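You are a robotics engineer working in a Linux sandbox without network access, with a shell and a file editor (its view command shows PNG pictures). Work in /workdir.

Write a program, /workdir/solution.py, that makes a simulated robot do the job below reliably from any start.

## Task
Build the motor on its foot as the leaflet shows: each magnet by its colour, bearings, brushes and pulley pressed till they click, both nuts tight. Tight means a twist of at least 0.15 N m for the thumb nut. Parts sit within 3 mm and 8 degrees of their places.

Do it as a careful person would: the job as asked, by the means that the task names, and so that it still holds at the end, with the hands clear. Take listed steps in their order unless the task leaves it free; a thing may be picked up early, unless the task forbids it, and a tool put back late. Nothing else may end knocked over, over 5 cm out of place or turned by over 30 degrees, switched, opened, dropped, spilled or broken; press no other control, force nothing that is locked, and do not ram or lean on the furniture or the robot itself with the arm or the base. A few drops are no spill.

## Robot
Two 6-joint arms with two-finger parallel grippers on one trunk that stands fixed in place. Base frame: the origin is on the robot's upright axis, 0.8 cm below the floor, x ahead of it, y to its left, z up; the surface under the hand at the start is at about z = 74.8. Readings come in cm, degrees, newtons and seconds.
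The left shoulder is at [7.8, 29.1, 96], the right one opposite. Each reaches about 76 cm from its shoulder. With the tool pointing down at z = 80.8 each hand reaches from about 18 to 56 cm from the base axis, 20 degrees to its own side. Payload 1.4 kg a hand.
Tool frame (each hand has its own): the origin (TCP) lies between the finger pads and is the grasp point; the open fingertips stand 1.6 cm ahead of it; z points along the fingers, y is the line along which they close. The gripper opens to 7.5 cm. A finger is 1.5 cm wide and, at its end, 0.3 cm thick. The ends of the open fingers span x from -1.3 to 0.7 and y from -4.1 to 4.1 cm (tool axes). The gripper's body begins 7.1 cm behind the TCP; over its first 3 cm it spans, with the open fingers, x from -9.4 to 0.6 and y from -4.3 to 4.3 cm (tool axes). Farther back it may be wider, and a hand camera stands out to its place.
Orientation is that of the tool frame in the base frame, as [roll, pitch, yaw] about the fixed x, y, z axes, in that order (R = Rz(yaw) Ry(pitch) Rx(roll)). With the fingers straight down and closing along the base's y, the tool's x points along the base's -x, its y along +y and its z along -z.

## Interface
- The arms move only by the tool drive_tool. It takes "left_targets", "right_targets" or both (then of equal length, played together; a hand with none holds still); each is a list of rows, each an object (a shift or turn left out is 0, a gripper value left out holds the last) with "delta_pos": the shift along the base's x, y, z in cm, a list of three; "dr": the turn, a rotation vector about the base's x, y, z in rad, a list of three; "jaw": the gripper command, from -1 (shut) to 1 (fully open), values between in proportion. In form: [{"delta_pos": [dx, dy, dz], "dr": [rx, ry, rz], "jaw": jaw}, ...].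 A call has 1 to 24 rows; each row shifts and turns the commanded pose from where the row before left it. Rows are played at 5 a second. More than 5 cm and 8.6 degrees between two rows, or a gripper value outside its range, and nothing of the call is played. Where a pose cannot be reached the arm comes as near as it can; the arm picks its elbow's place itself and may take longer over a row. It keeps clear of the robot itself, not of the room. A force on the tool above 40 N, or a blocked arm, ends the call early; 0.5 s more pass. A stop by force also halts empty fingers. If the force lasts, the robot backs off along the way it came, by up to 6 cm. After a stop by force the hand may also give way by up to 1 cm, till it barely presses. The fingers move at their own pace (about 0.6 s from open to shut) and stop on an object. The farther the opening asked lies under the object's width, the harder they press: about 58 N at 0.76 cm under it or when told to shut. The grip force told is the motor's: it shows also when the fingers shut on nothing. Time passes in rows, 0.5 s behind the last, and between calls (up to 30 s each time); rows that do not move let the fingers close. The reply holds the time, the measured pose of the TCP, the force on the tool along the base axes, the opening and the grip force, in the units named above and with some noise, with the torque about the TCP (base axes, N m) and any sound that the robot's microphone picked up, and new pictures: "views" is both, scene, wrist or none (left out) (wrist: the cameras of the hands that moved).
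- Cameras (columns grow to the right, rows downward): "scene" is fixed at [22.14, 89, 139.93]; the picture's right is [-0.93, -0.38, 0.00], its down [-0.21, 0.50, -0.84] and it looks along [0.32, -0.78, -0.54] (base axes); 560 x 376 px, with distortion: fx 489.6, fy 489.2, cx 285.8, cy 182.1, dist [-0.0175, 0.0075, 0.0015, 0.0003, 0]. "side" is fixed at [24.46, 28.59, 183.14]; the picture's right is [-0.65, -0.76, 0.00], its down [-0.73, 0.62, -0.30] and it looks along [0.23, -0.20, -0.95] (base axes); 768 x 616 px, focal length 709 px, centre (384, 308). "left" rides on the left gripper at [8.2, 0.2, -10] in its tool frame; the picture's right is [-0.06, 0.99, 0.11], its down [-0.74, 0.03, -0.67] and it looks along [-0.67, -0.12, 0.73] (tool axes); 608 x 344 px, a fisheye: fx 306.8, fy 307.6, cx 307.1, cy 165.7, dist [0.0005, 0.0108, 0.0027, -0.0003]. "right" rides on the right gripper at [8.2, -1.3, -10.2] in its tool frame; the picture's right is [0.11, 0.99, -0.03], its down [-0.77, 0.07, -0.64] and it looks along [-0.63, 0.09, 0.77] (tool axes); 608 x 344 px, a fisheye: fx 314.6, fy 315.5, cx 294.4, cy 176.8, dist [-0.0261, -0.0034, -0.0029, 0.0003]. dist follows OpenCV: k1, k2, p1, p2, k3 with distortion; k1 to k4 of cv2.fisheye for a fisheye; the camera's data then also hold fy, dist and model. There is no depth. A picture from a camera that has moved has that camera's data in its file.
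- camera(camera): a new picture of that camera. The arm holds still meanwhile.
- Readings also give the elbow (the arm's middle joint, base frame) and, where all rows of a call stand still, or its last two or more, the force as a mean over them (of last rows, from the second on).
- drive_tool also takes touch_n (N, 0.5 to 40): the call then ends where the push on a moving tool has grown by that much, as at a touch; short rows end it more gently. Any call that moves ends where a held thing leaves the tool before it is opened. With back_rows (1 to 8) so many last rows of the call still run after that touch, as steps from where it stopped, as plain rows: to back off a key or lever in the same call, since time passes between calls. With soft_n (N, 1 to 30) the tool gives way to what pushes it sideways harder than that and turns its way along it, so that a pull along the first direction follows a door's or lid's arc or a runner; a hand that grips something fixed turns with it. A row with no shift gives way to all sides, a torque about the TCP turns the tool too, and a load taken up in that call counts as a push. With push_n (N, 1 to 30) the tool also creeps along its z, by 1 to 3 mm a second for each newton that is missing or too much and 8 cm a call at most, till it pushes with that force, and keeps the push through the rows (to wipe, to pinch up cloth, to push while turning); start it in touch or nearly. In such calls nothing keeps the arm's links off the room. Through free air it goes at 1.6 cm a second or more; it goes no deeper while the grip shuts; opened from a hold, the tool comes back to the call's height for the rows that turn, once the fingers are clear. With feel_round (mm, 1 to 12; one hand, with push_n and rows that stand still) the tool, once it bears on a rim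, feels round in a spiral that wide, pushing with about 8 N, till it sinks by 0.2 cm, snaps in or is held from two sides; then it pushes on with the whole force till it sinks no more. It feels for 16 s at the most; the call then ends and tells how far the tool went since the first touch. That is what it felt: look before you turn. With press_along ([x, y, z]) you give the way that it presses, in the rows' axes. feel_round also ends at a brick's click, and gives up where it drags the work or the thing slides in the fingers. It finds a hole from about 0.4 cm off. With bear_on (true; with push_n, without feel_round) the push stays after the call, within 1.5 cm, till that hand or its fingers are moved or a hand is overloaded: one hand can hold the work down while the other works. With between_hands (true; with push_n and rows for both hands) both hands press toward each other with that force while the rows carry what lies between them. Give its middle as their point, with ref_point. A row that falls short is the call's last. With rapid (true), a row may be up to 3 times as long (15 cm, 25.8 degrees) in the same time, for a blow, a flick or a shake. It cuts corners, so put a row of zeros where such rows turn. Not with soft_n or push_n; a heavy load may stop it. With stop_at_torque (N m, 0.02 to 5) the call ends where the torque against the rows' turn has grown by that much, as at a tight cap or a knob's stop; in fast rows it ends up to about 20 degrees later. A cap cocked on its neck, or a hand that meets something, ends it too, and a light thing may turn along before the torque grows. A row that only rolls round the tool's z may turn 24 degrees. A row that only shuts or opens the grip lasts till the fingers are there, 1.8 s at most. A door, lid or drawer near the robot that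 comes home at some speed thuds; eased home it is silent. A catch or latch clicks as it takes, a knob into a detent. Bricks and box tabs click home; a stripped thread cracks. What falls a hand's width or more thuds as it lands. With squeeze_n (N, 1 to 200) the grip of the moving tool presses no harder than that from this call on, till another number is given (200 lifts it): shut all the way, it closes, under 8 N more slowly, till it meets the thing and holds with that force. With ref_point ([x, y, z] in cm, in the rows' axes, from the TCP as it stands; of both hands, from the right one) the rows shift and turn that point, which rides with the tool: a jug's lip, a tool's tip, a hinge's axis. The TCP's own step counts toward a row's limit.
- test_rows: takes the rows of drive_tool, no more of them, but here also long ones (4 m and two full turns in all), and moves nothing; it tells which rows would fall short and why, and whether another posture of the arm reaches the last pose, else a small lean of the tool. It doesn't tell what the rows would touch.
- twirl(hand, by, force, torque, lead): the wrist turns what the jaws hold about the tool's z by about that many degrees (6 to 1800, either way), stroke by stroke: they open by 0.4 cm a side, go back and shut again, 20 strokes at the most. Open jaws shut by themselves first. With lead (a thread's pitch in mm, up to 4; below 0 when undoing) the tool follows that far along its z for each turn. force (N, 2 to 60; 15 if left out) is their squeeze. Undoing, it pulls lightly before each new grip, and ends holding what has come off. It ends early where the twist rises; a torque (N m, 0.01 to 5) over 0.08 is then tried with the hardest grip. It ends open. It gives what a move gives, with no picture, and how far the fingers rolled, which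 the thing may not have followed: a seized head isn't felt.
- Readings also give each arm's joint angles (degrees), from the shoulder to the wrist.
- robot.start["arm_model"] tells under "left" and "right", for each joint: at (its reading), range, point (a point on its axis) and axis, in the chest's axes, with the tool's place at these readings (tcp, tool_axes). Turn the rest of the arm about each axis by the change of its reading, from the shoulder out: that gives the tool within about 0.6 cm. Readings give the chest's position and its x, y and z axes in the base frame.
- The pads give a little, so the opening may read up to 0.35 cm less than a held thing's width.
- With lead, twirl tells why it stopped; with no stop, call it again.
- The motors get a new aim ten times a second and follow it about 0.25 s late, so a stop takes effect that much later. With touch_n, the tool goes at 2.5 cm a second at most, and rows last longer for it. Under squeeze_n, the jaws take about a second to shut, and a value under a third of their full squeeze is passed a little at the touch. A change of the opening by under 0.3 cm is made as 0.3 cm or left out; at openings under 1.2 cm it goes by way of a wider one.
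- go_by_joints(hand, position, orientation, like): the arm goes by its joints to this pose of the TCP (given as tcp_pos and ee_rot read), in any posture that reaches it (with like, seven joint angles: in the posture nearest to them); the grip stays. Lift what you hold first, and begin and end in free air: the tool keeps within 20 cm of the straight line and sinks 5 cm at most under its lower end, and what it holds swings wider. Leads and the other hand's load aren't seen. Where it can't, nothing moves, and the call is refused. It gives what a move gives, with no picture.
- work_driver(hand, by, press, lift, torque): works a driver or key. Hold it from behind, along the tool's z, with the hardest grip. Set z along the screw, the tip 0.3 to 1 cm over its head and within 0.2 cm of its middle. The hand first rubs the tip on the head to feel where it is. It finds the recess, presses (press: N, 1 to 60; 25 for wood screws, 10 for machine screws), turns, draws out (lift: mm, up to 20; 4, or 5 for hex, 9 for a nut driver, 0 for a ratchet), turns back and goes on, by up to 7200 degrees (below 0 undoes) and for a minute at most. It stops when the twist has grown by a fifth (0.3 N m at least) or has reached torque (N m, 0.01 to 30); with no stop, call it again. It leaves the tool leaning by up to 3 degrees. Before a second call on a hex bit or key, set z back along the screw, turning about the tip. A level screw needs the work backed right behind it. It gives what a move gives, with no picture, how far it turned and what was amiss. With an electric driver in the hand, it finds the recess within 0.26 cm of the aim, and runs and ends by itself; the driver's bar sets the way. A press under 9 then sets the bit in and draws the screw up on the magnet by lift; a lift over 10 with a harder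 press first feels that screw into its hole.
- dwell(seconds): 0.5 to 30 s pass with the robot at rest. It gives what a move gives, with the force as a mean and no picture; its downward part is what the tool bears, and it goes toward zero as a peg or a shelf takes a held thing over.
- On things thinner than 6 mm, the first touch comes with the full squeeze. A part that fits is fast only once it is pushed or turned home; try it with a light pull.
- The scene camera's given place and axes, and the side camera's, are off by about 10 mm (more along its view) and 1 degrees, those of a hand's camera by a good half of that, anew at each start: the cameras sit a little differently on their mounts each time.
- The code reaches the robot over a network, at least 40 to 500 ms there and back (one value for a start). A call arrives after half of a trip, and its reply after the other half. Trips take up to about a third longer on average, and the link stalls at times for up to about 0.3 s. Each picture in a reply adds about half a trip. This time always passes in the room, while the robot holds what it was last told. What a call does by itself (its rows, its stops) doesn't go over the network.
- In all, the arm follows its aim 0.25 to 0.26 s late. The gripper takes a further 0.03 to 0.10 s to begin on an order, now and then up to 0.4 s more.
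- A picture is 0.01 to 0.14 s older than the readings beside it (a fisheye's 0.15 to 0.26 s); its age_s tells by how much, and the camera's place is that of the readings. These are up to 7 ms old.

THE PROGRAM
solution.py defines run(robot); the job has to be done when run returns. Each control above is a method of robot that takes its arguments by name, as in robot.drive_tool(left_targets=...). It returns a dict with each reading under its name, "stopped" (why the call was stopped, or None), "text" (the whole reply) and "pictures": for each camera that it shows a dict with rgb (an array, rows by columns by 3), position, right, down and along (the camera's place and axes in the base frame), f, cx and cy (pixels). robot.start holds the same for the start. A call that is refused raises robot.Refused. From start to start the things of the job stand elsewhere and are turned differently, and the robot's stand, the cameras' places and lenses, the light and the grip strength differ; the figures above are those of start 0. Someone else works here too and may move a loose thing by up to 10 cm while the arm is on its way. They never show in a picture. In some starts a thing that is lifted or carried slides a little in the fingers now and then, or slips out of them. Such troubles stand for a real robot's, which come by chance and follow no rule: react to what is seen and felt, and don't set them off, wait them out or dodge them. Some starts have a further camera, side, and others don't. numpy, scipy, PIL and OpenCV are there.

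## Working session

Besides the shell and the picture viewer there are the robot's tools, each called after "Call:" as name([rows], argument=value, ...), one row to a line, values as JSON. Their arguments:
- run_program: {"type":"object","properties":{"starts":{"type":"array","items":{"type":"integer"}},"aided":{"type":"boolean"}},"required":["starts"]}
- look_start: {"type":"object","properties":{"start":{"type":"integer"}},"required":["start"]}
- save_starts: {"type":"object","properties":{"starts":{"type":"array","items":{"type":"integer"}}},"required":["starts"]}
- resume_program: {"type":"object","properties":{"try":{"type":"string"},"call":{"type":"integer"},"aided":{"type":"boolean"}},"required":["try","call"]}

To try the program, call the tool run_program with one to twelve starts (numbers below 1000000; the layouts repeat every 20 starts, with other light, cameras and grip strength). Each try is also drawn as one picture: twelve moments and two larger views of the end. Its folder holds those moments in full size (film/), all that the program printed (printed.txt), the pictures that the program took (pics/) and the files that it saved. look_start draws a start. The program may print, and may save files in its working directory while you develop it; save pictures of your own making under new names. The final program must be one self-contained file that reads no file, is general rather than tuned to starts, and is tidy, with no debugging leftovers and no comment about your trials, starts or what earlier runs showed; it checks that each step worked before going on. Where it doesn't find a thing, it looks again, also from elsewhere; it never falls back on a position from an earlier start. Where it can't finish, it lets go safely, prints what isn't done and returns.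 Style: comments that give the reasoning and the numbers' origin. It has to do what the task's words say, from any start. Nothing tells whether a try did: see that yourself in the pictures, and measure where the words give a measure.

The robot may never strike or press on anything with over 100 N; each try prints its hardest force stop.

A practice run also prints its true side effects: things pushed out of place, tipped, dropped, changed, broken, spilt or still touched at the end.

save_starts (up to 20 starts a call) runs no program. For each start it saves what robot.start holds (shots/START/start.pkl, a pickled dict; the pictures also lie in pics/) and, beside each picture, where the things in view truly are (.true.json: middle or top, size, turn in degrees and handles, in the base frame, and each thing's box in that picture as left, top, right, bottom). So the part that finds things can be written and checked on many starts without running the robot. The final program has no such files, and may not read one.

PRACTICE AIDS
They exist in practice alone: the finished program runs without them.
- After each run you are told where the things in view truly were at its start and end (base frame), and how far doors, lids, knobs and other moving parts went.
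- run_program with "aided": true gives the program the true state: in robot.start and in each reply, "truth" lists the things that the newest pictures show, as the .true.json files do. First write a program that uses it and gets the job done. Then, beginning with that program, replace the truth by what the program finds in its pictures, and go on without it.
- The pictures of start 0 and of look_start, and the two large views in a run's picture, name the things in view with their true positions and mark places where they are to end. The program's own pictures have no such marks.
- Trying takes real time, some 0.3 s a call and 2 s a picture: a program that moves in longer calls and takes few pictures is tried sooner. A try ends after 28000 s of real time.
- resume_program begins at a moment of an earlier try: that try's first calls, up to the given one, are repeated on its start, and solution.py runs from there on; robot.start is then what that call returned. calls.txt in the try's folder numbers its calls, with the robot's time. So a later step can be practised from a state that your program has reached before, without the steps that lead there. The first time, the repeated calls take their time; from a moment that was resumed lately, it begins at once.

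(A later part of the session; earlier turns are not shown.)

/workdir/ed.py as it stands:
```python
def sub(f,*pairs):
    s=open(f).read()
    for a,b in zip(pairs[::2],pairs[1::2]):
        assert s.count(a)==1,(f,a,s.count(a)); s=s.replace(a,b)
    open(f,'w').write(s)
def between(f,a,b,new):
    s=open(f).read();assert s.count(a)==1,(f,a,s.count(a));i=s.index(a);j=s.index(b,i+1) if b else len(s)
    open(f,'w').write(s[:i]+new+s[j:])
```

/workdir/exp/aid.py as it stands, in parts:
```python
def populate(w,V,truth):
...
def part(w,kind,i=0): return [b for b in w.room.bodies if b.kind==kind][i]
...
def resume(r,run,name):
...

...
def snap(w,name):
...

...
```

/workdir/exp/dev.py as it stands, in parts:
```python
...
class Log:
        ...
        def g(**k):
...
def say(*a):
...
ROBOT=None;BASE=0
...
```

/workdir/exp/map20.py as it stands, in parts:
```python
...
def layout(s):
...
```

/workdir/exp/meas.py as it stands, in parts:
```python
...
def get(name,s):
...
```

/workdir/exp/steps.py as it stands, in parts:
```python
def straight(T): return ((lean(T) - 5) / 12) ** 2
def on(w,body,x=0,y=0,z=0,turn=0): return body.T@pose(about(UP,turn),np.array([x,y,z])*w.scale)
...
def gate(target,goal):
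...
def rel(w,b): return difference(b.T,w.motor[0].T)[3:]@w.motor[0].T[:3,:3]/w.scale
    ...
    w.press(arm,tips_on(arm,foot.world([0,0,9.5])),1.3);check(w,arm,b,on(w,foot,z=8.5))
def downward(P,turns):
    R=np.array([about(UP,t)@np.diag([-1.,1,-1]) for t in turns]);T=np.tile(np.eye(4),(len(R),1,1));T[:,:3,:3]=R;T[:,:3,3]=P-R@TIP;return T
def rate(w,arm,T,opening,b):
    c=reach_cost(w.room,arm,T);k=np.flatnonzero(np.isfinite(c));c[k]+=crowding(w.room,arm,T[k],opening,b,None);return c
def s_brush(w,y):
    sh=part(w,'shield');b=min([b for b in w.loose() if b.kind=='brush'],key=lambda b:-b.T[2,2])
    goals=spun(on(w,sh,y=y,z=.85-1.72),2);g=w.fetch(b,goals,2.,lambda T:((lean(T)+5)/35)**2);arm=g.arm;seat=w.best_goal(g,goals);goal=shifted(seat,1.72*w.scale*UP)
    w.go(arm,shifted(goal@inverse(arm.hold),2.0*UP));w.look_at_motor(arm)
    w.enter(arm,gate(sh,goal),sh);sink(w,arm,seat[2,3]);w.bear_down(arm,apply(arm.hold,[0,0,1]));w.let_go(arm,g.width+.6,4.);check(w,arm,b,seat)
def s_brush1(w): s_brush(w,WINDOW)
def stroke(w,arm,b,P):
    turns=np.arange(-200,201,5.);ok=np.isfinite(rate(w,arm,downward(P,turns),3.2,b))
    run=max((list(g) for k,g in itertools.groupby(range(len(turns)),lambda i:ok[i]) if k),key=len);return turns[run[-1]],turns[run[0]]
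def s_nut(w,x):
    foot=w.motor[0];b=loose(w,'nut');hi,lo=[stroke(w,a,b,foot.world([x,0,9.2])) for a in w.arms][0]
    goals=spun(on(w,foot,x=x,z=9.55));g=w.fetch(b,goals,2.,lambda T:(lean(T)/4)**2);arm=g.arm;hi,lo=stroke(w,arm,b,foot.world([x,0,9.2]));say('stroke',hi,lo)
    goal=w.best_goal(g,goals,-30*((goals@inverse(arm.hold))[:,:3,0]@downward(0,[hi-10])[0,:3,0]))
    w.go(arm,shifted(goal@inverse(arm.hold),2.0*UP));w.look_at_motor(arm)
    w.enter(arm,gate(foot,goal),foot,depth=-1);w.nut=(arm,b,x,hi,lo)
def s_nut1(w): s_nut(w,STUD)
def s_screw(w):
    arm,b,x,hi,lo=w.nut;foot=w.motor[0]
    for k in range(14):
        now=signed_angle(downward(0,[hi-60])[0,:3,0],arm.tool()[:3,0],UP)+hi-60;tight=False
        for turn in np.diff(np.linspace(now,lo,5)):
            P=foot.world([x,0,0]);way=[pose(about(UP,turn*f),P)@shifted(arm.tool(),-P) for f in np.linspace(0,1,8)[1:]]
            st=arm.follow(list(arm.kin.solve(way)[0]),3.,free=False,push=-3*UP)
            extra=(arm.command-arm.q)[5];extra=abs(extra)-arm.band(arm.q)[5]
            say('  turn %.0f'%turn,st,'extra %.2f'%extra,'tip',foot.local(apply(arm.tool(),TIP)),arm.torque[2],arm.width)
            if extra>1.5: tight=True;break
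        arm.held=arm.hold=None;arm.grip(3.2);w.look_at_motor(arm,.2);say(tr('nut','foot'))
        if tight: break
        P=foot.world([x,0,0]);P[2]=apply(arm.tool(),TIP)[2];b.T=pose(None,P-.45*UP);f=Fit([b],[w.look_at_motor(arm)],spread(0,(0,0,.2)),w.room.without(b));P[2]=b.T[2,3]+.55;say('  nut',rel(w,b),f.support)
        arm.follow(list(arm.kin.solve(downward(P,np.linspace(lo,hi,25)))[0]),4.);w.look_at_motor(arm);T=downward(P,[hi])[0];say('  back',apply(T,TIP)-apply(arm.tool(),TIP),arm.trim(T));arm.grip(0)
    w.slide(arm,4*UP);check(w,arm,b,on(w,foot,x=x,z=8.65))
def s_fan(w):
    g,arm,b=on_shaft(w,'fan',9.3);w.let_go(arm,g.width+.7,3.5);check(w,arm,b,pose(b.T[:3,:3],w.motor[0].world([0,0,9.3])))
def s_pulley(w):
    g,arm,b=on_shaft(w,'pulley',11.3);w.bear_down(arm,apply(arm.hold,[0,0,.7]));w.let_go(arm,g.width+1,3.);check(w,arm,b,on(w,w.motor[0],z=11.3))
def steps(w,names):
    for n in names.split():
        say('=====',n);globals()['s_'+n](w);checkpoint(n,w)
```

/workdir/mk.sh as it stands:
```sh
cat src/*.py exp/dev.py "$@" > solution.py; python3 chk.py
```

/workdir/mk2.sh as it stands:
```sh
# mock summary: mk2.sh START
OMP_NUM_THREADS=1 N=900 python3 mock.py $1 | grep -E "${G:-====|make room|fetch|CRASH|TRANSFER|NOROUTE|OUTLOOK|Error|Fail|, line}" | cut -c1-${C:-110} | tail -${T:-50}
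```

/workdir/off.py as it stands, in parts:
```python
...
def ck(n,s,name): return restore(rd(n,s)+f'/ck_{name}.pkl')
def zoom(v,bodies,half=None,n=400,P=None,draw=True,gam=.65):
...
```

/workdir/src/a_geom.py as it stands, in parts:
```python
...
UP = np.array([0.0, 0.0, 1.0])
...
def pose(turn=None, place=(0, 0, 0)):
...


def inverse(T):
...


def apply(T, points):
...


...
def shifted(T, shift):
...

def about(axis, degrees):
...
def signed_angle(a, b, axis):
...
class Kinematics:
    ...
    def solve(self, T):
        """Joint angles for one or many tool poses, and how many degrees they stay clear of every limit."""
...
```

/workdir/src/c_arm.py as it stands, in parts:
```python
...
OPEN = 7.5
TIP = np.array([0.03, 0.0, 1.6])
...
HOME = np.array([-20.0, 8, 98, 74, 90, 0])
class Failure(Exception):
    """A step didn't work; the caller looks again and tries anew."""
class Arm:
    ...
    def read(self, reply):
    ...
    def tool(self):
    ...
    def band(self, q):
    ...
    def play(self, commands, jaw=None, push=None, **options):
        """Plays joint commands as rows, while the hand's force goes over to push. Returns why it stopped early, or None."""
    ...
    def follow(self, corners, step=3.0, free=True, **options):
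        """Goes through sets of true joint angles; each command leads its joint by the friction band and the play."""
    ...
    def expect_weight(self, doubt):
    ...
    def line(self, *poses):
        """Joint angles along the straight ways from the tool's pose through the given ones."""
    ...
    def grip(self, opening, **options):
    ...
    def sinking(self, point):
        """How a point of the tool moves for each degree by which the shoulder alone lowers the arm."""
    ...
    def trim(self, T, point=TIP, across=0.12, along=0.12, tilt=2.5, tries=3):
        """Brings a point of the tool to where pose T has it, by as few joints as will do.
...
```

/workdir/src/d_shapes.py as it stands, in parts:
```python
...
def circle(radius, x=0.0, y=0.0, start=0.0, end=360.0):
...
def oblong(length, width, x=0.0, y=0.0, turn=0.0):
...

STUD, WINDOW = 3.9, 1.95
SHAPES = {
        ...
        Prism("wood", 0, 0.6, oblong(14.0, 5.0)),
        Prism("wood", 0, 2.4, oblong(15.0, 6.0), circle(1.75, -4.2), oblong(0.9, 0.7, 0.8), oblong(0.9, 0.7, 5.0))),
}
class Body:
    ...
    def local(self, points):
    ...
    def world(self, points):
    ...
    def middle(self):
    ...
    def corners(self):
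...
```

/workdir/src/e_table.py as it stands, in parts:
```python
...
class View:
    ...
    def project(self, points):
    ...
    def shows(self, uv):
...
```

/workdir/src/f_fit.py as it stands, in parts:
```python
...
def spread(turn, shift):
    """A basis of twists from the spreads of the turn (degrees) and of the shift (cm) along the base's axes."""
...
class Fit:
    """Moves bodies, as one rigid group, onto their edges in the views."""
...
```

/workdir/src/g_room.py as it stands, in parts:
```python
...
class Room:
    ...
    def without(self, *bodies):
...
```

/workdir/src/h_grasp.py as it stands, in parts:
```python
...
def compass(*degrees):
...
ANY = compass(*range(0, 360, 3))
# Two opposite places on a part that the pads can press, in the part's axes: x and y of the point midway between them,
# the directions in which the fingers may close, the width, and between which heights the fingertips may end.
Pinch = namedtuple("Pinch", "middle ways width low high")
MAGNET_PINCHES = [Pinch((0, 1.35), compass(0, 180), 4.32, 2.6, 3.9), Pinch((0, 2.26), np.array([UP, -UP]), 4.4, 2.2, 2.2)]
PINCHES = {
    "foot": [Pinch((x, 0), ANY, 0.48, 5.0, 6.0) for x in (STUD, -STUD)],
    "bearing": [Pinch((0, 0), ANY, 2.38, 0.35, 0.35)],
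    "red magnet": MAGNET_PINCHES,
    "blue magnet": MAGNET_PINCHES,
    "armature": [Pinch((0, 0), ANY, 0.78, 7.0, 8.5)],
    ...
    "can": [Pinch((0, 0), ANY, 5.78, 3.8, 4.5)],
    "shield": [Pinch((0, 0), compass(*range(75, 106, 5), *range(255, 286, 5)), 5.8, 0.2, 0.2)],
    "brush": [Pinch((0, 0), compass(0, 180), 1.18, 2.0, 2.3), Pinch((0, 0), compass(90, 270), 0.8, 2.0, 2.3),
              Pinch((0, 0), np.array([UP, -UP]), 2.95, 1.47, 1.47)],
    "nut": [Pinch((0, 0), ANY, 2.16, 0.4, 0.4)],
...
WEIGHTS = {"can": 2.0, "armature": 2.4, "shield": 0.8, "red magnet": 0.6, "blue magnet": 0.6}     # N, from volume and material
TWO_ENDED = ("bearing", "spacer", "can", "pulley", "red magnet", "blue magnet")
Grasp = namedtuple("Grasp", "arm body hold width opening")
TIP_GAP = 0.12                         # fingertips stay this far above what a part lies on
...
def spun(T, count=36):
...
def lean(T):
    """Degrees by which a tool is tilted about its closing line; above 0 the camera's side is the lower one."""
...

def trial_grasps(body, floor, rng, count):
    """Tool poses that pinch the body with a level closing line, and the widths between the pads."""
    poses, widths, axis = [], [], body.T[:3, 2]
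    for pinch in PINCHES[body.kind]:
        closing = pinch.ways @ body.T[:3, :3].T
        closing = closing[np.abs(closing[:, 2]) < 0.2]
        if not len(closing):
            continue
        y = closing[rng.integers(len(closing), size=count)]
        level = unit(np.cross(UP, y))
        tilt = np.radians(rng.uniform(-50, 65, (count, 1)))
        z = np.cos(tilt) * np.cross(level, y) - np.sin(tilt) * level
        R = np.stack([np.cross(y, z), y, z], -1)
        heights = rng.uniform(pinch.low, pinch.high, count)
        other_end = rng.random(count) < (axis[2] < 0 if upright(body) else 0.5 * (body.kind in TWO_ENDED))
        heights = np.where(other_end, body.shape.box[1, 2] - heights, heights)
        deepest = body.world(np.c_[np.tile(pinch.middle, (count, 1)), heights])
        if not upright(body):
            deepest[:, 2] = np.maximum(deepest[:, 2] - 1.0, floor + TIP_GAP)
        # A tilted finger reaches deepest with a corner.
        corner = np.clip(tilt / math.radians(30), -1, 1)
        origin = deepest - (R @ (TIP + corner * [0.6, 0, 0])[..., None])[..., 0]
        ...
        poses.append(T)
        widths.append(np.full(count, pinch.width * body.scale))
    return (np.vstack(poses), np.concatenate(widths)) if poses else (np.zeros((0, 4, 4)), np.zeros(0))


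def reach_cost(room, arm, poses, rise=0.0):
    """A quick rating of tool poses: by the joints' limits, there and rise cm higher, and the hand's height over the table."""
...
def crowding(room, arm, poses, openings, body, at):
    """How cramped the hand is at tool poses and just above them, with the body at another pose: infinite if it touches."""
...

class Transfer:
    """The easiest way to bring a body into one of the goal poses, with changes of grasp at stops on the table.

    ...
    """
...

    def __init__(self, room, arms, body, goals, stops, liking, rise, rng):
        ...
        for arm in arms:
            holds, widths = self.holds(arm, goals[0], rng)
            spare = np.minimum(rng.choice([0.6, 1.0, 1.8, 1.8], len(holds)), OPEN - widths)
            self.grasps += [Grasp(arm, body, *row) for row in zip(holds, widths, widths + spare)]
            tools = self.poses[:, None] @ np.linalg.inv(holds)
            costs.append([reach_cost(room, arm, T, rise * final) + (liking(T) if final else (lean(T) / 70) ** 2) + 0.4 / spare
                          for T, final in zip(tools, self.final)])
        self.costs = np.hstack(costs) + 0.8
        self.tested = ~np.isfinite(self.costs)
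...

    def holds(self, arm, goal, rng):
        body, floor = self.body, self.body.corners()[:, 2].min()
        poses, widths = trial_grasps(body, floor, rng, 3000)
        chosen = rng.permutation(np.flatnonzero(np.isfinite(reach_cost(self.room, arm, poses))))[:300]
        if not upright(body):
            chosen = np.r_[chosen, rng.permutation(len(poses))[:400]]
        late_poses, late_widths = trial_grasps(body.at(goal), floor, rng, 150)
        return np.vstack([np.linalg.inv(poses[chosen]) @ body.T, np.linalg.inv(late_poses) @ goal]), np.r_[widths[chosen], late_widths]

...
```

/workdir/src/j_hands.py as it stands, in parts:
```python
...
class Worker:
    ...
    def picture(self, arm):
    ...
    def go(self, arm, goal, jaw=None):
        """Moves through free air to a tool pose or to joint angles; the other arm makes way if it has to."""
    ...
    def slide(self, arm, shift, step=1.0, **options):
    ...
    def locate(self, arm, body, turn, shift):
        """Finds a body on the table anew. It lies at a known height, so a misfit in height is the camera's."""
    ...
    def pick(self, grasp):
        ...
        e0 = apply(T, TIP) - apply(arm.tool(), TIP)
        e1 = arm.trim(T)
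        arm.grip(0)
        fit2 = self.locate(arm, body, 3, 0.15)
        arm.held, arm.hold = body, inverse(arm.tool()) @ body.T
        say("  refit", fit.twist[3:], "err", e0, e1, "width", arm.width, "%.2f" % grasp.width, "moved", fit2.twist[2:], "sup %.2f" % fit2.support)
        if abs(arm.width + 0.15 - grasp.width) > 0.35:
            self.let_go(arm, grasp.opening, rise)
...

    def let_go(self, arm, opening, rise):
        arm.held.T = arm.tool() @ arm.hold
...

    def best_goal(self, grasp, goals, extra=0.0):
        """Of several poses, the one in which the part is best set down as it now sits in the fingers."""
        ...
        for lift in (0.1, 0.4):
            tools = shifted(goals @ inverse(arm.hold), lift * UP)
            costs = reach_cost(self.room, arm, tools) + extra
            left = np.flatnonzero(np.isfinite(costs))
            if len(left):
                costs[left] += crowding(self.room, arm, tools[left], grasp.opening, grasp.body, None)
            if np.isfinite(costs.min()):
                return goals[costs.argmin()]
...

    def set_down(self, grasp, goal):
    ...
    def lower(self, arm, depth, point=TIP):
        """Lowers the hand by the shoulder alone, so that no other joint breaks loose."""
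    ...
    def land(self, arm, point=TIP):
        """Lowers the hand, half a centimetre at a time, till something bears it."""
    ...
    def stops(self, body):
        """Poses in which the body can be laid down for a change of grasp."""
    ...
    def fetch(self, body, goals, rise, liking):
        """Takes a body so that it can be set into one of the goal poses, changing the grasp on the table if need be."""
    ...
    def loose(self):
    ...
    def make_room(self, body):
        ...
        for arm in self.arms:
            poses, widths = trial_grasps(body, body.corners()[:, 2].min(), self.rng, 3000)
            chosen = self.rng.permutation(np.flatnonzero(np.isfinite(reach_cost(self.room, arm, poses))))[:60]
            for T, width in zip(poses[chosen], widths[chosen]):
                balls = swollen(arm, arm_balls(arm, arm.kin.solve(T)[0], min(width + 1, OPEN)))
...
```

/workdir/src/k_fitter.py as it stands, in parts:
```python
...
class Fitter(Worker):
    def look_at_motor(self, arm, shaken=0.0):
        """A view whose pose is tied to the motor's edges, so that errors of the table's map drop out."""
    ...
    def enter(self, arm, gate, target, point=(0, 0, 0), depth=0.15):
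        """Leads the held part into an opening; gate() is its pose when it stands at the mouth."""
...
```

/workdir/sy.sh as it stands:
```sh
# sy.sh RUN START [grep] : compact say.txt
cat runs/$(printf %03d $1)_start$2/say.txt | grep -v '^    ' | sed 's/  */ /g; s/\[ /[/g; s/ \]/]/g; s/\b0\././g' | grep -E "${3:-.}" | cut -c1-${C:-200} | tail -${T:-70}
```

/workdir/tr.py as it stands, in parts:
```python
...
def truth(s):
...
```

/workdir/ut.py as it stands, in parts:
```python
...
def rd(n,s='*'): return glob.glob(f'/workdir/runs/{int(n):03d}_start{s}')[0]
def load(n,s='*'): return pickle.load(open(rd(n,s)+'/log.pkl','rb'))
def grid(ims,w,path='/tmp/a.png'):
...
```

```bash
cd /workdir && python3 - <<'E'
from ed import *
f='src/h_grasp.py'
sub(f,'''# the directions in which the fingers may close, the width, and between which heights the fingertips may end.
Pinch = namedtuple("Pinch", "middle ways width low high")
''','''# the directions in which the fingers may close, the width, and between which heights the fingertips may end.
# A pinch with a skew only serves to bring a part nearer: the pads close up to that many degrees off, and turn it straight.
Pinch = namedtuple("Pinch", "middle ways width low high skew", defaults=[0])
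''',
'''5.8, 0.2, 0.2)],''','''5.8, 0.2, 0.2), Pinch((0, 0), ANY, 2.86, 0.93, 0.93, 1)],''',
'''              Pinch((0, 0), np.array([UP, -UP]), 2.95, 1.47, 1.47)],''','''              Pinch((0, 0), np.array([UP, -UP]), 2.95, 1.47, 1.47, 12), Pinch((0, 0), compass(0, 180), 1.18, 1.6, 2.3, 40)],''',
'''"arm body hold width opening")''','''"arm body hold width opening way")''',
'''level closing line, and the widths between the pads."""
    poses, widths, axis = [], [], body.T[:3, 2]
    for pinch in PINCHES[body.kind]:
        closing = pinch.ways @ body.T[:3, :3].T
        closing = closing[np.abs(closing[:, 2]) < 0.2]
        if not len(closing):
            continue
        y = closing[rng.integers(len(closing), size=count)]
''','''level closing line; for each, a row of its pinch's width, skew and way."""
    poses, rows, axis = [np.zeros((0, 4, 4))], [np.zeros((0, 5))], body.T[:3, 2]
    for pinch in PINCHES[body.kind]:
        ways = pinch.ways[np.abs(pinch.ways @ body.T[2, :3]) < 0.2]
        if not len(ways):
            continue
        ways = ways[rng.integers(len(ways), size=count)]
        y = Rotation.from_rotvec(np.outer(rng.uniform(-1, 1, count) * pinch.skew, UP), degrees=True).apply(ways @ body.T[:3, :3].T)
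''',
'''floor + TIP_GAP)
''','''floor + TIP_GAP) + (pinch.skew > 0) * rng.uniform(0, 0.3, count)
''',
'''        widths.append(np.full(count, pinch.width * body.scale))
    return (np.vstack(poses), np.concatenate(widths)) if poses else (np.zeros((0, 4, 4)), np.zeros(0))
''','''        rows.append(np.c_[np.tile([pinch.width * body.scale, pinch.skew], (count, 1)), ways])
    return np.vstack(poses), np.vstack(rows)
''',
'''            holds, widths = self.holds(arm, goals[0], rng)
            spare = np.minimum(rng.choice([0.6, 1.0, 1.8, 1.8], len(holds)), OPEN - widths)
            self.grasps += [Grasp(arm, body, *row) for row in zip(holds, widths, widths + spare)]
            tools = self.poses[:, None] @ np.linalg.inv(holds)
            costs.append([reach_cost(room, arm, T, rise * final) + (liking(T) if final else (lean(T) / 70) ** 2) + 0.4 / spare
                          for T, final in zip(tools, self.final)])
''','''            holds, rows = self.holds(arm, goals[0], rng)
            widths, rough, ways = rows[:, 0], rows[:, 1] > 0, rows[:, 2:]
            skew = np.linalg.norm(np.cross(holds[:, 1, :3], ways), axis=1)
            spare = np.minimum(rng.choice([0.6, 1.0, 1.8, 1.8], len(holds)), OPEN - widths)
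            self.grasps += [Grasp(arm, body, *row) for row in zip(holds, widths, widths + spare + 3 * skew, ways)]
            tools = self.poses[:, None] @ np.linalg.inv(holds)
            costs.append([reach_cost(room, arm, T, rise * final) + (liking(T) if final else (lean(T) / 70) ** 2) + 0.4 / spare
                          + np.where(rough, np.inf if final and rise else 0.5 + 3 * skew, 0) for T, final in zip(tools, self.final)])
''',
'''poses, widths = trial_grasps(body, floor, rng, 3000)
        chosen = rng.permutation(np.flatnonzero(np.isfinite(reach_cost(self.room, arm, poses))))[:300]
''','''poses, rows = trial_grasps(body, floor, rng, 3000)
        chosen = rng.permutation(np.flatnonzero(np.isfinite(reach_cost(self.room, arm, poses))))[:200 + 100 * len(PINCHES[body.kind])]
''',
'''late_poses, late_widths = trial''','''late_poses, late_rows = trial''','np.r_[widths[chosen], late_widths]','np.r_[rows[chosen], late_rows]')
f='src/j_hands.py'
sub(f,'poses, widths = trial_grasps(body, body.corners()','poses, rows = trial_grasps(body, body.corners()','widths[chosen])','rows[chosen, 0])',
'''        fit2 = self.locate(arm, body, 3, 0.15)
''','''        skew, tips = signed_angle(body.T[:3, :3] @ grasp.way, arm.tool()[:3, 1], UP), apply(arm.tool(), TIP)
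        body.T = pose(about(UP, skew), tips) @ shifted(body.T, -tips)
        fit2 = self.locate(arm, body, 3 + 0.2 * abs(skew), 0.15 + 0.005 * abs(skew))
''')
E
cat exp/t3.py; cat > exp/t3.py <<'E'
exec(open('/workdir/exp/map20.py').read().split('if __name__')[0])
w=ck(20,12,'brush1');rng=np.random.default_rng(0);w.room.open[:]=50
for s in range(20):
    B,f,sc=layout(s);w.room.bodies=B;w.table.z=f['foot_top_z'][0];out=[]
    for b in B:
        if b.kind in('foot','block'): continue
        n=[0,0]
        for arm in w.arms:
            P,rows=trial_grasps(b,b.corners()[:,2].min(),rng,3000);k=rng.permutation(np.flatnonzero(np.isfinite(reach_cost(w.room,arm,P))))[:500 if b.kind=='brush' else 60]
            if len(k):
                sk=np.linalg.norm(np.cross(P[k,:3,1]@b.T[:3,:3],rows[k,2:]),axis=1);ok=np.isfinite(crowding(w.room,arm,P[k],np.minimum(rows[k,0]+.8+3*sk,7.5),b,b.T))
                n[0]+=int((ok&(rows[k,1]==0)).sum());n[1]+=int((ok&(rows[k,1]>0)).sum())
        if n[0]<5: out.append((b.kind,b.middle()[:2].round().tolist(),n))
    print(s,out)
E
OMP_NUM_THREADS=1 python3 exp/t3.py
```

```text
# which parts have no first grasp in each layout
exec(open('/workdir/off.py').read())
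from tr import truth
class R: pass
for S in range(20):
    r=R();r.start=pickle.load(open(f'/workdir/shots/{S}/start.pkl','rb'));w=Fitter(r);T=truth(S)
    f=[t for t in T if t['name']=='motor foot'][0];sc=f['size'][0]/12.4;w.table.z=f['foot_top_z'][0]
    w.room.bodies=[body_of(t,0,sc) for t in T if t['name'] in KIND and t['centre'][1]<69];out=[]
    for b in w.room.bodies:
        if b.kind=='block':continue
        n=[]
        for a in w.arms:
            P,W=trial_grasps(b,b.corners()[:,2].min(),w.rng,1500);k=np.flatnonzero(np.isfinite(reach_cost(w.room,a,P)))[:150]
            n.append((len(k),int(np.isfinite(crowding(w.room,a,P[k],W[k]+.8,b,b.T)).sum()) if len(k) else 0))
        if n[0][1]+n[1][1]<3: out.append((b.kind,b.middle()[:2].round().tolist(),round(math.degrees(math.atan2(b.T[1,2],b.T[0,2]))) if not upright(b) else 'up',n))
    print(S,out)
0 [('fan', [68.0, 48.0], [1, 0]), ('brush', [68.0, -7.0], [0, 17])]
1 [('brush', [61.0, -24.0], [0, 0])]
2 []
3 []
4 [('brush', [63.0, 11.0], [0, 44])]
5 [('brush', [69.0, -26.0], [1, 20])]
6 [('brush', [66.0, -11.0], [0, 112])]
7 [('brush', [57.0, -7.0], [0, 333])]
8 [('brush', [67.0, -35.0], [0, 142])]
9 [('blue magnet', [67.0, 6.0], [0, 0]), ('brush', [70.0, -19.0], [0, 11])]
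10 [('brush', [68.0, 10.0], [0, 16])]
11 []
12 [('blue magnet', [68.0, 30.0], [0, 0]), ('brush', [63.0, -8.0], [0, 0])]
13 [('brush', [64.0, 3.0], [0, 130]), ('brush', [68.0, -10.0], [0, 19])]
14 [('brush', [52.0, -10.0], [0, 0])]
15 [('brush', [59.0, -12.0], [0, 0])]
16 [('shield', [68.0, 8.0], [0, 20])]
17 [('brush', [68.0, -10.0], [0, 13])]
18 [('brush', [61.0, 14.0], [0, 273])]
19 [('nut', [75.0, 9.0], [0, 0])]
```

```bash
cd /workdir && cat >> off.py <<'E'
exec(open('/workdir/exp/aid.py').read())
from tr import truth as _truth
def surveyed(s,fit=True):
    n=13 if s in(0,7,12,18) else 21;w,V=ck(n,s,'survey');T=_truth(s) if n==13 else pickle.load(open(rd(n,s)+'/truth.pkl','rb'))
    for v in V: v.floats=None
    if fit: populate(w,V,T)
    return w,V,T
def nearest(V,b,n=3): return sorted([v for v in V if v.shows(v.project(b.middle()[None]))[0]],key=lambda v:np.linalg.norm(v.T[:3,3]-b.middle()))[:n]
SURVEYED=[*range(15),18]
E
cat > /tmp/a.py <<'E'
exec(open('/workdir/off.py').read())
ims=[]
for s in (1,12,13,14):
    w,V,T=surveyed(s);b=[b for b in w.room.bodies if b.kind=='brush' and .7<b.middle()[2]-w.table.z<1.4][0];print(s,len(w.room.bodies),[t for t in T if 'brush' in t['name']][0]['size'])
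    for v in nearest(V,b,2): ims+=[zoom(v,w.room.bodies,3,260,b.middle(),draw=False),zoom(v,w.room.bodies,3,260,b.middle())]
grid(ims,4)
E
OMP_NUM_THREADS=1 python3 /tmp/a.py
```

```text
1 16 [1.2, 0.8, 3.0]
12 16 [1.1, 0.7, 2.7]
13 16 [1.2, 0.8, 2.9]
14 16 [1.3, 0.9, 3.1]
```

View /tmp/a.png

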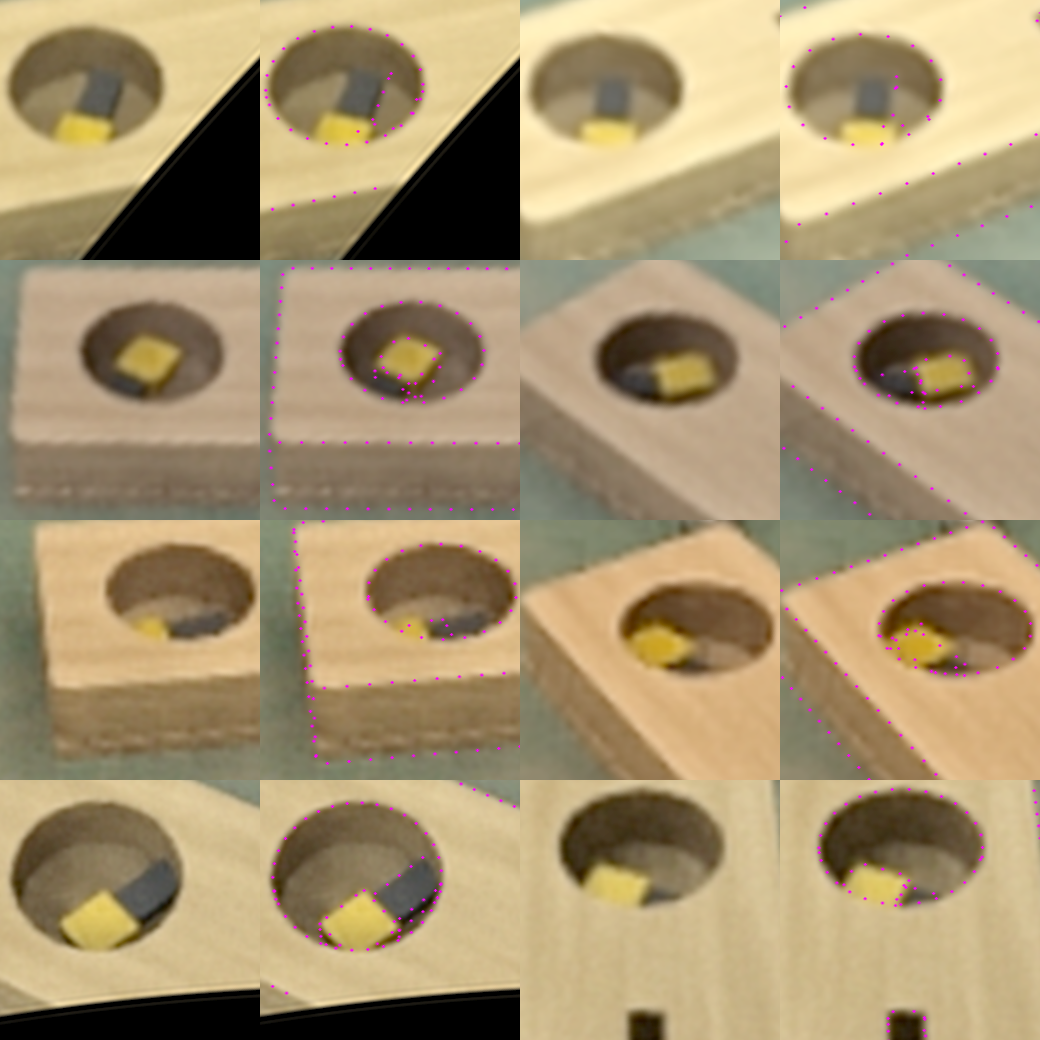

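```bash
cd /workdir && python3 - <<'E'
from ed import *
sub('src/d_shapes.py','STUD, WINDOW = 3.9, 1.95','STUD, WINDOW, POCKET, SLOTS = 3.9, 1.95, -4.2, (0.8, 5.0)',
'circle(1.75, -4.2), oblong(0.9, 0.7, 0.8), oblong(0.9, 0.7, 5.0))','circle(1.75, POCKET), *(oblong(0.9, 0.7, x) for x in SLOTS))')
sub('src/h_grasp.py','''def trial_grasps(''','''def downward(tips, headings, leans=0.0):
    """Tool poses with the fingertips at given points; at heading 0 the camera is on the robot's side of the fingers."""
    angles = np.c_[headings, -np.broadcast_to(leans, len(headings))]
    T = np.tile(np.eye(4), (len(headings), 1, 1))
    T[:, :3, :3] = Rotation.from_euler("ZY", angles, degrees=True).as_matrix() * [-1, 1, -1]
    T[:, :3, 3] = tips - T[:, :3, :3] @ TIP
    return T


def trial_grasps(''','''class Transfer:''','''def rating(room, arm, poses, opening, body):
    """The cost of tool poses by reach and by crowding, where the hand may touch one body."""
    costs = reach_cost(room, arm, poses)
    left = np.flatnonzero(np.isfinite(costs))
    if len(left):
        costs[left] += crowding(room, arm, poses[left], opening, body, None)
    return costs


class Transfer:''')
sub('src/j_hands.py','''            tools = shifted(goals @ inverse(arm.hold), lift * UP)
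            costs = reach_cost(self.room, arm, tools) + extra
            left = np.flatnonzero(np.isfinite(costs))
            if len(left):
                costs[left] += crowding(self.room, arm, tools[left], grasp.opening, grasp.body, None)
''','''            costs = rating(self.room, arm, shifted(goals @ inverse(arm.hold), lift * UP), grasp.opening, grasp.body) + extra
''','''    def let_go(''','''    def scoop(self, body, block):
        """Takes a brush that lies in the block's round pocket. The tapered fingers only fit in as they close."""
        headings, leans = (a.ravel() for a in np.meshgrid(np.arange(-180, 180, 4), np.arange(20, 49, 4)))
        opening = 2.3 * body.scale

        def poses(depth):
            # This offset from the pocket's middle lets both edges of the fingers meet its rim together.
            aside = compass(*headings) * (0.027 * leans - 0.47)[:, None]
            return downward(block.world([POCKET, 0, 2.4 - depth]) + aside + np.outer(0.6 * np.sin(np.radians(leans)), UP), headings, leans)

        tools = poses(0.7)
        costs = np.array([rating(self.room, arm, tools, opening, block) + reach_cost(self.room, arm, poses(1.7)) for arm in self.arms])
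        side, k = np.unravel_index((costs + 12 * np.abs(tools[:, :3, 1] @ body.T[:3, 2])).argmin(), costs.shape)
        if np.isinf(costs.min()):
            raise Failure("no hand can get at the pocket")
        arm = self.arms[side]
        self.go(arm, poses(-2.5)[k], opening)
        self.locate(arm, block, 2, 0.3)
        way = arm.sinking(TIP) / arm.sinking(TIP)[2]
        arm.follow(arm.line(shifted(poses(1.0)[k], 1.4 * way)), 0.7)
        self.locate(arm, block, 0.5, 0.1)
        fit = self.locate(arm, body, 5, 0.15)
        e = arm.trim(shifted(poses(1.0)[k], 1.3 * way), across=0.06, along=0.3)
        say("scoop", arm.side, headings[k], leans[k], "skew", arm.tool()[:3, 1] @ body.T[:3, 2], e, fit.support, block.local(body.middle()))
        self.lower(arm, 0.8)
        for width in (opening, opening - 0.31, opening - 0.62):
            arm.play([arm.command] * 2, jaw=width)
            self.land(arm)
            say("  at", arm.width, block.local(apply(arm.tool(), [0.63, 0, 1.6])), arm.force)
            self.views = [self.picture(arm)]
            snap(self, "scoop")
        arm.grip(0)
        self.locate(arm, block, 2, 0.3)
        return self.take_up(Grasp(arm, body, None, 1.18 * body.scale, opening, np.sign(arm.tool()[:3, 1] @ body.T[:3, 0]) * np.eye(3)[0]))

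    def take_up(self, grasp):
        """Checks what the shut fingers hold, and lifts it."""
        arm, body = grasp.arm, grasp.body
        skew, tips = signed_angle(body.T[:3, :3] @ grasp.way, arm.tool()[:3, 1], UP), apply(arm.tool(), TIP)
        body.T = pose(about(UP, skew), tips) @ shifted(body.T, -tips)
        fit = self.locate(arm, body, 3 + 0.2 * abs(skew), 0.15 + 0.005 * abs(skew))
        arm.held, arm.hold = body, inverse(arm.tool()) @ body.T
        say("  width", arm.width, "%.2f" % grasp.width, "skew %.0f moved" % skew, fit.twist[2:], "sup %.2f" % fit.support)
        if abs(arm.width + 0.15 - grasp.width) > 0.45:
            self.let_go(arm, grasp.opening, 3)
            raise Failure(f"the fingers missed the {body.kind}")
        weight = WEIGHTS.get(body.kind, 0.1) * body.scale ** 3
        arm.expect_weight(0.4 * weight)
        self.slide(arm, 3 * UP, push=weight * UP)
        return grasp

    def let_go(''')
between('src/j_hands.py','''        e1 = arm.trim(T)
''','    def scoop','''        e1 = arm.trim(T)
        say("  refit", fit.twist[3:], "err", e0, e1)
        arm.grip(0)
        self.take_up(grasp)

''')
between('exp/steps.py','def downward','def s_brush(','rate=lambda w,arm,T,o,b:rating(w.room,arm,T,o,b)\n')
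between('exp/steps.py','def stroke','def s_fan','''def stroke(w,arm,b,P):
    turns=np.arange(-200,201,5.);ok=np.isfinite(rate(w,arm,downward(P,turns),3.4,b))
    run=max((list(g) for k,g in itertools.groupby(range(len(turns)),lambda i:ok[i]) if k),key=len);return turns[run[-1]],turns[run[0]]
def heading(arm,near): return near+signed_angle(-compass(near)[0],arm.tool()[:3,0],UP)
def swing(w,arm,b,to,step,**k):
    now=heading(arm,to+(80 if k else -80));return arm.follow(list(arm.kin.solve(downward(b.world([0,0,.5]),np.linspace(now,to,int(abs(to-now)/7.5)+2)[1:]))[0]),step,**k)
def run_down(w,N):
    arm,b,x,hi,lo=N;foot=w.motor[0]
    for k in range(16):
        st=swing(w,arm,b,lo,5.,free=False,push=-3*UP)
        s='extra %.2f tq %.2f'%(abs((arm.command-arm.q)[5])-arm.band(arm.q)[5],arm.torque[2]);tip=foot.local(apply(arm.tool(),TIP))-[x,0,0]
        arm.held=arm.hold=None;arm.grip(3.4);v=w.look_at_motor(arm,.1)
        b.T=on(w,foot,x=x,z=rel(w,b)[2]-.033);swing(w,arm,b,hi,5.);u=w.look_at_motor(arm,.05)
        f=Fit([b],[v,u],spread(0,(.04,.04,.1)),w.room.without(b));T=downward(b.world([0,0,.5]),[hi])[0];e=apply(T,TIP)-apply(arm.tool(),TIP)
        say(' stroke',k,st,s,'tip',tip,'nut',rel(w,b),'%.2f'%f.support,'back',e,[t['foot_top_z'][0] for t in ROBOT.truth if 'nut' in t['name']],[t['tilt'] for t in ROBOT.truth if 'shield' in t['name']])
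        if rel(w,b)[2]<8.65+.14: break
        arm.trim(T,across=.2,along=.2,tilt=4);arm.grip(0)
    w.motor.append(b)
def s_nut(w,x):
    foot=w.motor[0];b=loose(w,'nut')
    goals=spun(on(w,foot,x=x,z=9.55));g=w.fetch(b,goals,2.,lambda T:(lean(T)/4)**2);arm=g.arm;hi,lo=stroke(w,arm,b,foot.world([x,0,9.15]));say('stroke',hi,lo)
    goal=w.best_goal(g,goals,-30*((goals@inverse(arm.hold))[:,:3,0]@downward(0,[hi-10])[0,:3,0]))
    w.go(arm,shifted(goal@inverse(arm.hold),2.0*UP));w.look_at_motor(arm)
    w.enter(arm,gate(foot,goal),foot,depth=-1);N=(arm,b,x,hi,lo);run_down(w,N);return N
def s_nut1(w): w.n1=s_nut(w,STUD)
def s_nut2(w): w.n2=s_nut(w,-STUD)
def tighten(w,N,limit):
    arm,b,x,hi,lo=N;foot=w.motor[0];say('tighten',x,limit)
    w.go(arm,downward(b.world([0,0,2.5]),[hi])[0],3.4);w.look_at_motor(arm);arm.follow(arm.line(downward(b.world([0,0,.5]),[hi])[0]),.8)
    for k in range(8):
        w.look_at_motor(arm,.05);arm.trim(downward(b.world([0,0,.5]),[hi])[0],across=.2,along=.2,tilt=4);arm.grip(0);out=[]
        for to in np.linspace(hi,lo,9)[1:]:
            swing(w,arm,b,to,5.,free=False,push=-3*UP);extra=abs((arm.command-arm.q)[5])-arm.band(arm.q)[5];out.append('%.1f/%.2f'%(extra,arm.torque[2]))
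            if extra>limit: break
        arm.grip(3.4);w.look_at_motor(arm,.4);say('  ',*out,[t['foot_top_z'][0] for t in ROBOT.truth if 'nut' in t['name']],[(t['tilt'],t['yaw']) for t in ROBOT.truth if 'shield' in t['name']])
        if extra>limit: break
        swing(w,arm,b,hi,5.)
def s_tight(w):
    tighten(w,w.n2,1.);tighten(w,w.n1,1.8);tighten(w,w.n2,1.8);tighten(w,w.n1,1.8)
def s_scoop(w):
    b=loose(w,'brush');g=w.scoop(b,part(w,'block'));w.set_down(g,w.best_goal(g,np.array(w.stops(b))))
def s_brush2(w): s_brush(w,-WINDOW)
''')
E
cat > exp/e11.py <<'E'

def main(r):
    w=resume(r,20,'brush1')
    try: steps(w,'scoop brush2')
    except Failure as f:
        say('FAIL',f,traceback.format_exc())
        for a in w.arms:
            if a.held: w.go(a,HOME);w.let_go(a,OPEN,.5)
    steps(w,'nut1 nut2 tight fan pulley')
    for a in w.arms: w.go(a,HOME,OPEN)
E
sh mk.sh exp/aid.py exp/steps.py exp/e11.py; G='====|scoop|make room|fetch|CRASH|TRANSFER|NOROUTE|Error|Fail|FAIL|, line|pick|stroke -?[0-9]+\.' sh mk2.sh 12
```

```text
#870 t0 ===== scoop
#876 t8 scoop right -16 48 skew -0.03982254910592236 [-0.07 -0.   -0.1 ] 0.0 [-4.74 -0.03  1.05]
#891 t25 FAIL the fingers missed the brush Traceback (most recent call last):
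  File "/workdir/solution.py", line 2075, in main
    try: steps(w,'scoop brush2')
  File "/workdir/solution.py", line 2071, in steps
    say('=====',n);globals()['s_'+n](w);checkpoint(n,w)
  File "/workdir/solution.py", line 2063, in s_scoop
    b=loose(w,'brush');g=w.scoop(b,part(w,'block'));w.set_down(g,w.best_goal(g,np.array(w.stops(b))))
  File "/workdir/solution.py", line 1627, in scoop
  File "/workdir/solution.py", line 1639, in take_up
    raise Failure(f"the fingers missed the {body.kind}")
Failure: the fingers missed the brush
#891 t25 ===== nut1
#891 t25 fetch nut hops 1 cost 2.8 0.5s
#894 t34 pick nut left lean -0 open 3.8 [0. 0. 0. 0.] sup 0.50
#903 t44 stroke 0.0 -160.0
#926 t84 ===== nut2
#926 t84 fetch nut hops 1 cost 2.9 0.6s
#929 t92 pick nut left lean 1 open 3.8 [0. 0. 0. 0.] sup 0.50
#938 t102 stroke 80.0 -55.0
#957 t134 ===== tight
#1411 t968 ===== fan
#1411 t968 fetch fan hops 1 cost 3.9 1.3s
#1414 t974 pick fan left lean 14 open 6.4 [0. 0. 0. 0.] sup 0.50
#1441 t1005 ===== pulley
#1441 t1005 fetch pulley hops 1 cost 3.1 0.7s
#1444 t1013 pick pulley right lean 10 open 4.0 [0. 0. 0. 0.] sup 0.50
```

```bash
cd /workdir && python3 - <<'E'
from ed import *
sub('src/j_hands.py','(costs + 12 * np.abs(','(costs + leans / 12 + 12 * np.abs(')
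E
sh mk.sh exp/aid.py exp/steps.py exp/e11.py; G='scoop |CRASH' sh mk2.sh 12
```

```text
#876 t8 scoop right -16 44 skew -0.03984705476758434 [-0.07  0.   -0.09] 0.0 [-4.74 -0.03  1.05]
    try: steps(w,'scoop brush2')
```

Call:
resume_program(try="020_start12", call=870, aided=true)

```text
start 12: the program ran to its end; ended at 2353 s after 445 calls; force stops 0; side effects: none; picture: runs/022_start12/film.png
truly, at the start (base frame, cm): motor foot middle [62.0, 12.2, 78.1], turned -15.0 degrees; copper armature middle [48.2, -7.1, 78.7], turned -7.0 degrees; brass spacer middle [33.2, 22.8, 74.0], turned -59.0 degrees; steel motor can middle [51.3, 36.7, 76.5], turned -94.0 degrees; end shield middle [42.6, 24.3, 74.3], turned -167.0 degrees; cooling fan middle [50.7, 2.4, 74.6], turned 53.0 degrees; ball bearing middle [54.3, -17.4, 74.0], turned 156.0 degrees; red magnet middle [57.0, 0.6, 74.4], turned -17.0 degrees; blue magnet middle [68.2, 30.1, 74.4], turned 62.0 degrees; ball bearing middle [48.4, -22.0, 74.0], turned -19.0 degrees; yellow carbon brush middle [63.0, -8.0, 74.6], turned 72.0 degrees; yellow carbon brush middle [65.0, -16.8, 75.7], turned 100.0 degrees; thumb nut middle [44.6, 14.2, 74.3], turned -162.0 degrees; thumb nut middle [37.3, 37.2, 74.3], turned -146.0 degrees; black pulley middle [39.7, -12.2, 74.3], turned -104.0 degrees; parts block middle [64.0, -12.3, 74.8], turned -77.0 degrees
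truly, at the end (base frame, cm): motor foot middle [40.8, 0.9, 78.1], turned -20.0 degrees; copper armature middle [40.7, 0.9, 80.4], turned 137.0 degrees; steel motor can middle [40.7, 0.8, 78.0], turned -120.0 degrees; end shield middle [40.7, 0.8, 81.5], turned 160.0 degrees; cooling fan middle [50.7, 2.4, 74.6], turned 53.0 degrees; ball bearing middle [40.7, 0.8, 82.0], turned -133.0 degrees; red magnet middle [40.2, -0.7, 77.2], turned 161.0 degrees; yellow carbon brush middle [63.2, -8.6, 74.6], turned 71.0 degrees; yellow carbon brush middle [40.1, -0.9, 81.5], turned 158.0 degrees; thumb nut middle [36.6, 0.7, 75.4], turned -69.0 degrees; thumb nut middle [44.2, -0.4, 82.5], turned -37.0 degrees; black pulley middle [39.7, -12.2, 74.3], turned -104.0 degrees; parts block middle [64.1, -12.3, 74.8], turned -79.0 degrees; leaflet middle [84.1, 8.0, 87.1], turned -90.0 degrees
CRASH Failure('the right arm finds no free way')
```

```bash
cd /workdir; T=95 C=190 sh sy.sh 22 12 | grep -vE 'motor moved|File|raise'
```

```text
#899 t1535 pick nut left lean -0 open 3.8 [.01 .01 .02 -.01] sup .51
#908 t1547 refit [-. .01 -.02] err [.08 .11 -.08] [.02 -.05 -.06]
#910 t1549 width 1.91 2.00 skew -0 moved [-.01 .01 .01 -.01] sup .45
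#911 t1552 stroke .0 -160.0
#919 t1577 weight .1 hold change [-.02 -2.27 .02 -.1 .01 .06] sup .54 47 [.64 .87 .69 .25 .12 .35]
#926 t1584 aimed 1 [-.02 -.01 .] h .44 [-.2 -2.08 -.01]
#928 t1588 enter (0, 0) at [-.04 .02 -.12]]>
#935 t1606 stroke 0 None extra .20 tq .11 tip [-.09 .11 9.48] nut [3.76 .03 8.94] .29 back [-.17 -. -.3] [73.6, 82.0] [0]
#951 t1636 stroke 1 None extra .80 tq .08 tip [.41 -1.35 9.45] nut [3.88 .05 8.75] .10 back [1.44 1.62 -.8] [73.6, 81.9] [0]
#951 t1636 CHECKPOINT nut1
#951 t1636 ===== nut2
#951 t1636 fetch nut hops 1 cost 2.9 .4s
#954 t1646 pick nut left lean 1 open 3.8 [-.01 -.01 .02 -.01] sup .47
#957 t1651 refit [. .01 -.01] err [.03 -.01 -.04] [.03 -.01 -.04]
#959 t1653 width 1.91 2.00 skew 0 moved [-. -. .02 -.] sup .52
#960 t1656 stroke 80.0 -55.0
#970 t1690 weight .1 hold change [-. . . . . .] sup .00 0 [1.08 2.35 .7 1.42 .7 1.5]
#983 t1736 aimed 5 [-.41 1.92 .] h .82 [1.73 1.41 .02]
#985 t1740 enter (0, 0) at [-1.24 2.54 -.26]]>
#991 t1754 stroke 0 None extra .13 tq .10 tip [-1.75 -2.73 8.69] nut [-3.92 .03 9.51] .09 back [1.34 -.99 .71] [74.8, 81.9] [0]
#1008 t1784 stroke 1 None extra .32 tq .11 tip [-.38 .05 8.79] nut [-3.85 -.04 9.45] .07 back [-.29 2.31 -.47] [76.1, 82.3] [18]
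#1051 t1842 stroke 2 None extra .21 tq .10 tip [-.28 .03 8.8] nut [-3.87 -. 9.28] .04 back [.19 .24 .03] [74.8, 81.9] [0]
#1059 t1862 stroke 3 None extra .27 tq .14 tip [-.34 .2 8.57] nut [-3.89 -.04 9.13] .10 back [-.06 .07 .2] [74.8, 81.9] [0]
#1073 t1888 stroke 4 None extra .15 tq .15 tip [-.59 -.11 8.41] nut [-3.87 .08 9.06] .09 back [-.11 -.11 .39] [74.8, 81.9] [0]
#1086 t1913 stroke 5 None extra .02 tq .06 tip [-.56 .11 8.48] nut [-3.9 .12 8.98] .09 back [-.11 .04 .2] [74.8, 81.9] [0]
#1099 t1938 stroke 6 None extra .10 tq .13 tip [-.37 .21 8.5] nut [-3.88 -.05 9.03] .08 back [-.1 -.16 .33] [74.8, 81.9] [0]
#1113 t1964 stroke 7 None extra .23 tq .09 tip [-.55 .02 8.47] nut [-3.78 .04 9.01] .03 back [-.05 -.03 .28] [74.8, 81.9] [0]
#1130 t1994 stroke 8 None extra -.10 tq .13 tip [-.12 .07 8.49] nut [-3.87 -. 9.01] .10 back [-.13 -.14 .27] [74.8, 81.9] [0]
#1144 t2020 stroke 9 None extra -.26 tq .09 tip [-.56 -.14 8.43] nut [-3.87 -.04 8.8] .10 back [-.21 -.13 .03] [74.8, 81.9] [0]
#1159 t2048 stroke 10 None extra .05 tq .16 tip [-.58 -.09 8.27] nut [-3.81 -.04 8.64] .10 back [-.23 -.17 .13] [74.8, 81.9] [0]
#1159 t2048 CHECKPOINT nut2
#1159 t2048 ===== tight
#1159 t2048 tighten -3.9 1.0
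#1184 t2091 .0/.16 .1/.10 .1/.08 .1/.07 .1/.06 -.1/.11 .1/.09 -.1/.15 [74.8, 81.9] [(0, 160.0)]
#1203 t2128 .1/.09 .1/.09 .1/.07 -.1/.11 -.1/.10 -.0/.08 -.1/.09 -.3/.18 [74.8, 81.9] [(0, 160.0)]
#1221 t2164 .1/.09 .1/.11 -.2/.08 .2/.08 -.1/.09 -.1/.08 -.1/.13 -.2/.16 [74.8, 81.9] [(0, 160.0)]
#1234 t2194 -.1/.12 -.1/.05 .1/.09 -.2/.09 -.0/.08 -.1/.10 -.1/.05 -.5/.10 [74.8, 81.9] [(0, 160.0)]
#1253 t2231 -.0/.08 -.2/.10 -.0/.07 -.2/.06 -.2/.06 -.4/.07 -.2/.06 -.3/.15 [74.8, 81.9] [(0, 160.0)]
#1273 t2269 -.2/.11 -.0/.08 -.1/.11 -.3/.08 -.2/.08 -.3/.07 -.5/.08 -.4/.12 [74.8, 81.9] [(0, 160.0)]
#1292 t2305 -.1/.07 -.1/.09 -.3/.06 -.1/.11 -.2/.09 -.1/.11 -.4/.08 -.5/.16 [74.8, 81.9] [(0, 160.0)]
#1313 t2344 -.4/.13 -.1/.09 -.2/.06 -.4/.11 -.3/.10 -.5/.12 -.6/.10 -.4/.14 [74.8, 81.9] [(0, 160.0)]
#1314 t2351 tighten 3.9 1.8
#1315 t2353 Traceback (most recent call last):
<run_path>.Failure: the right arm finds no free way
```

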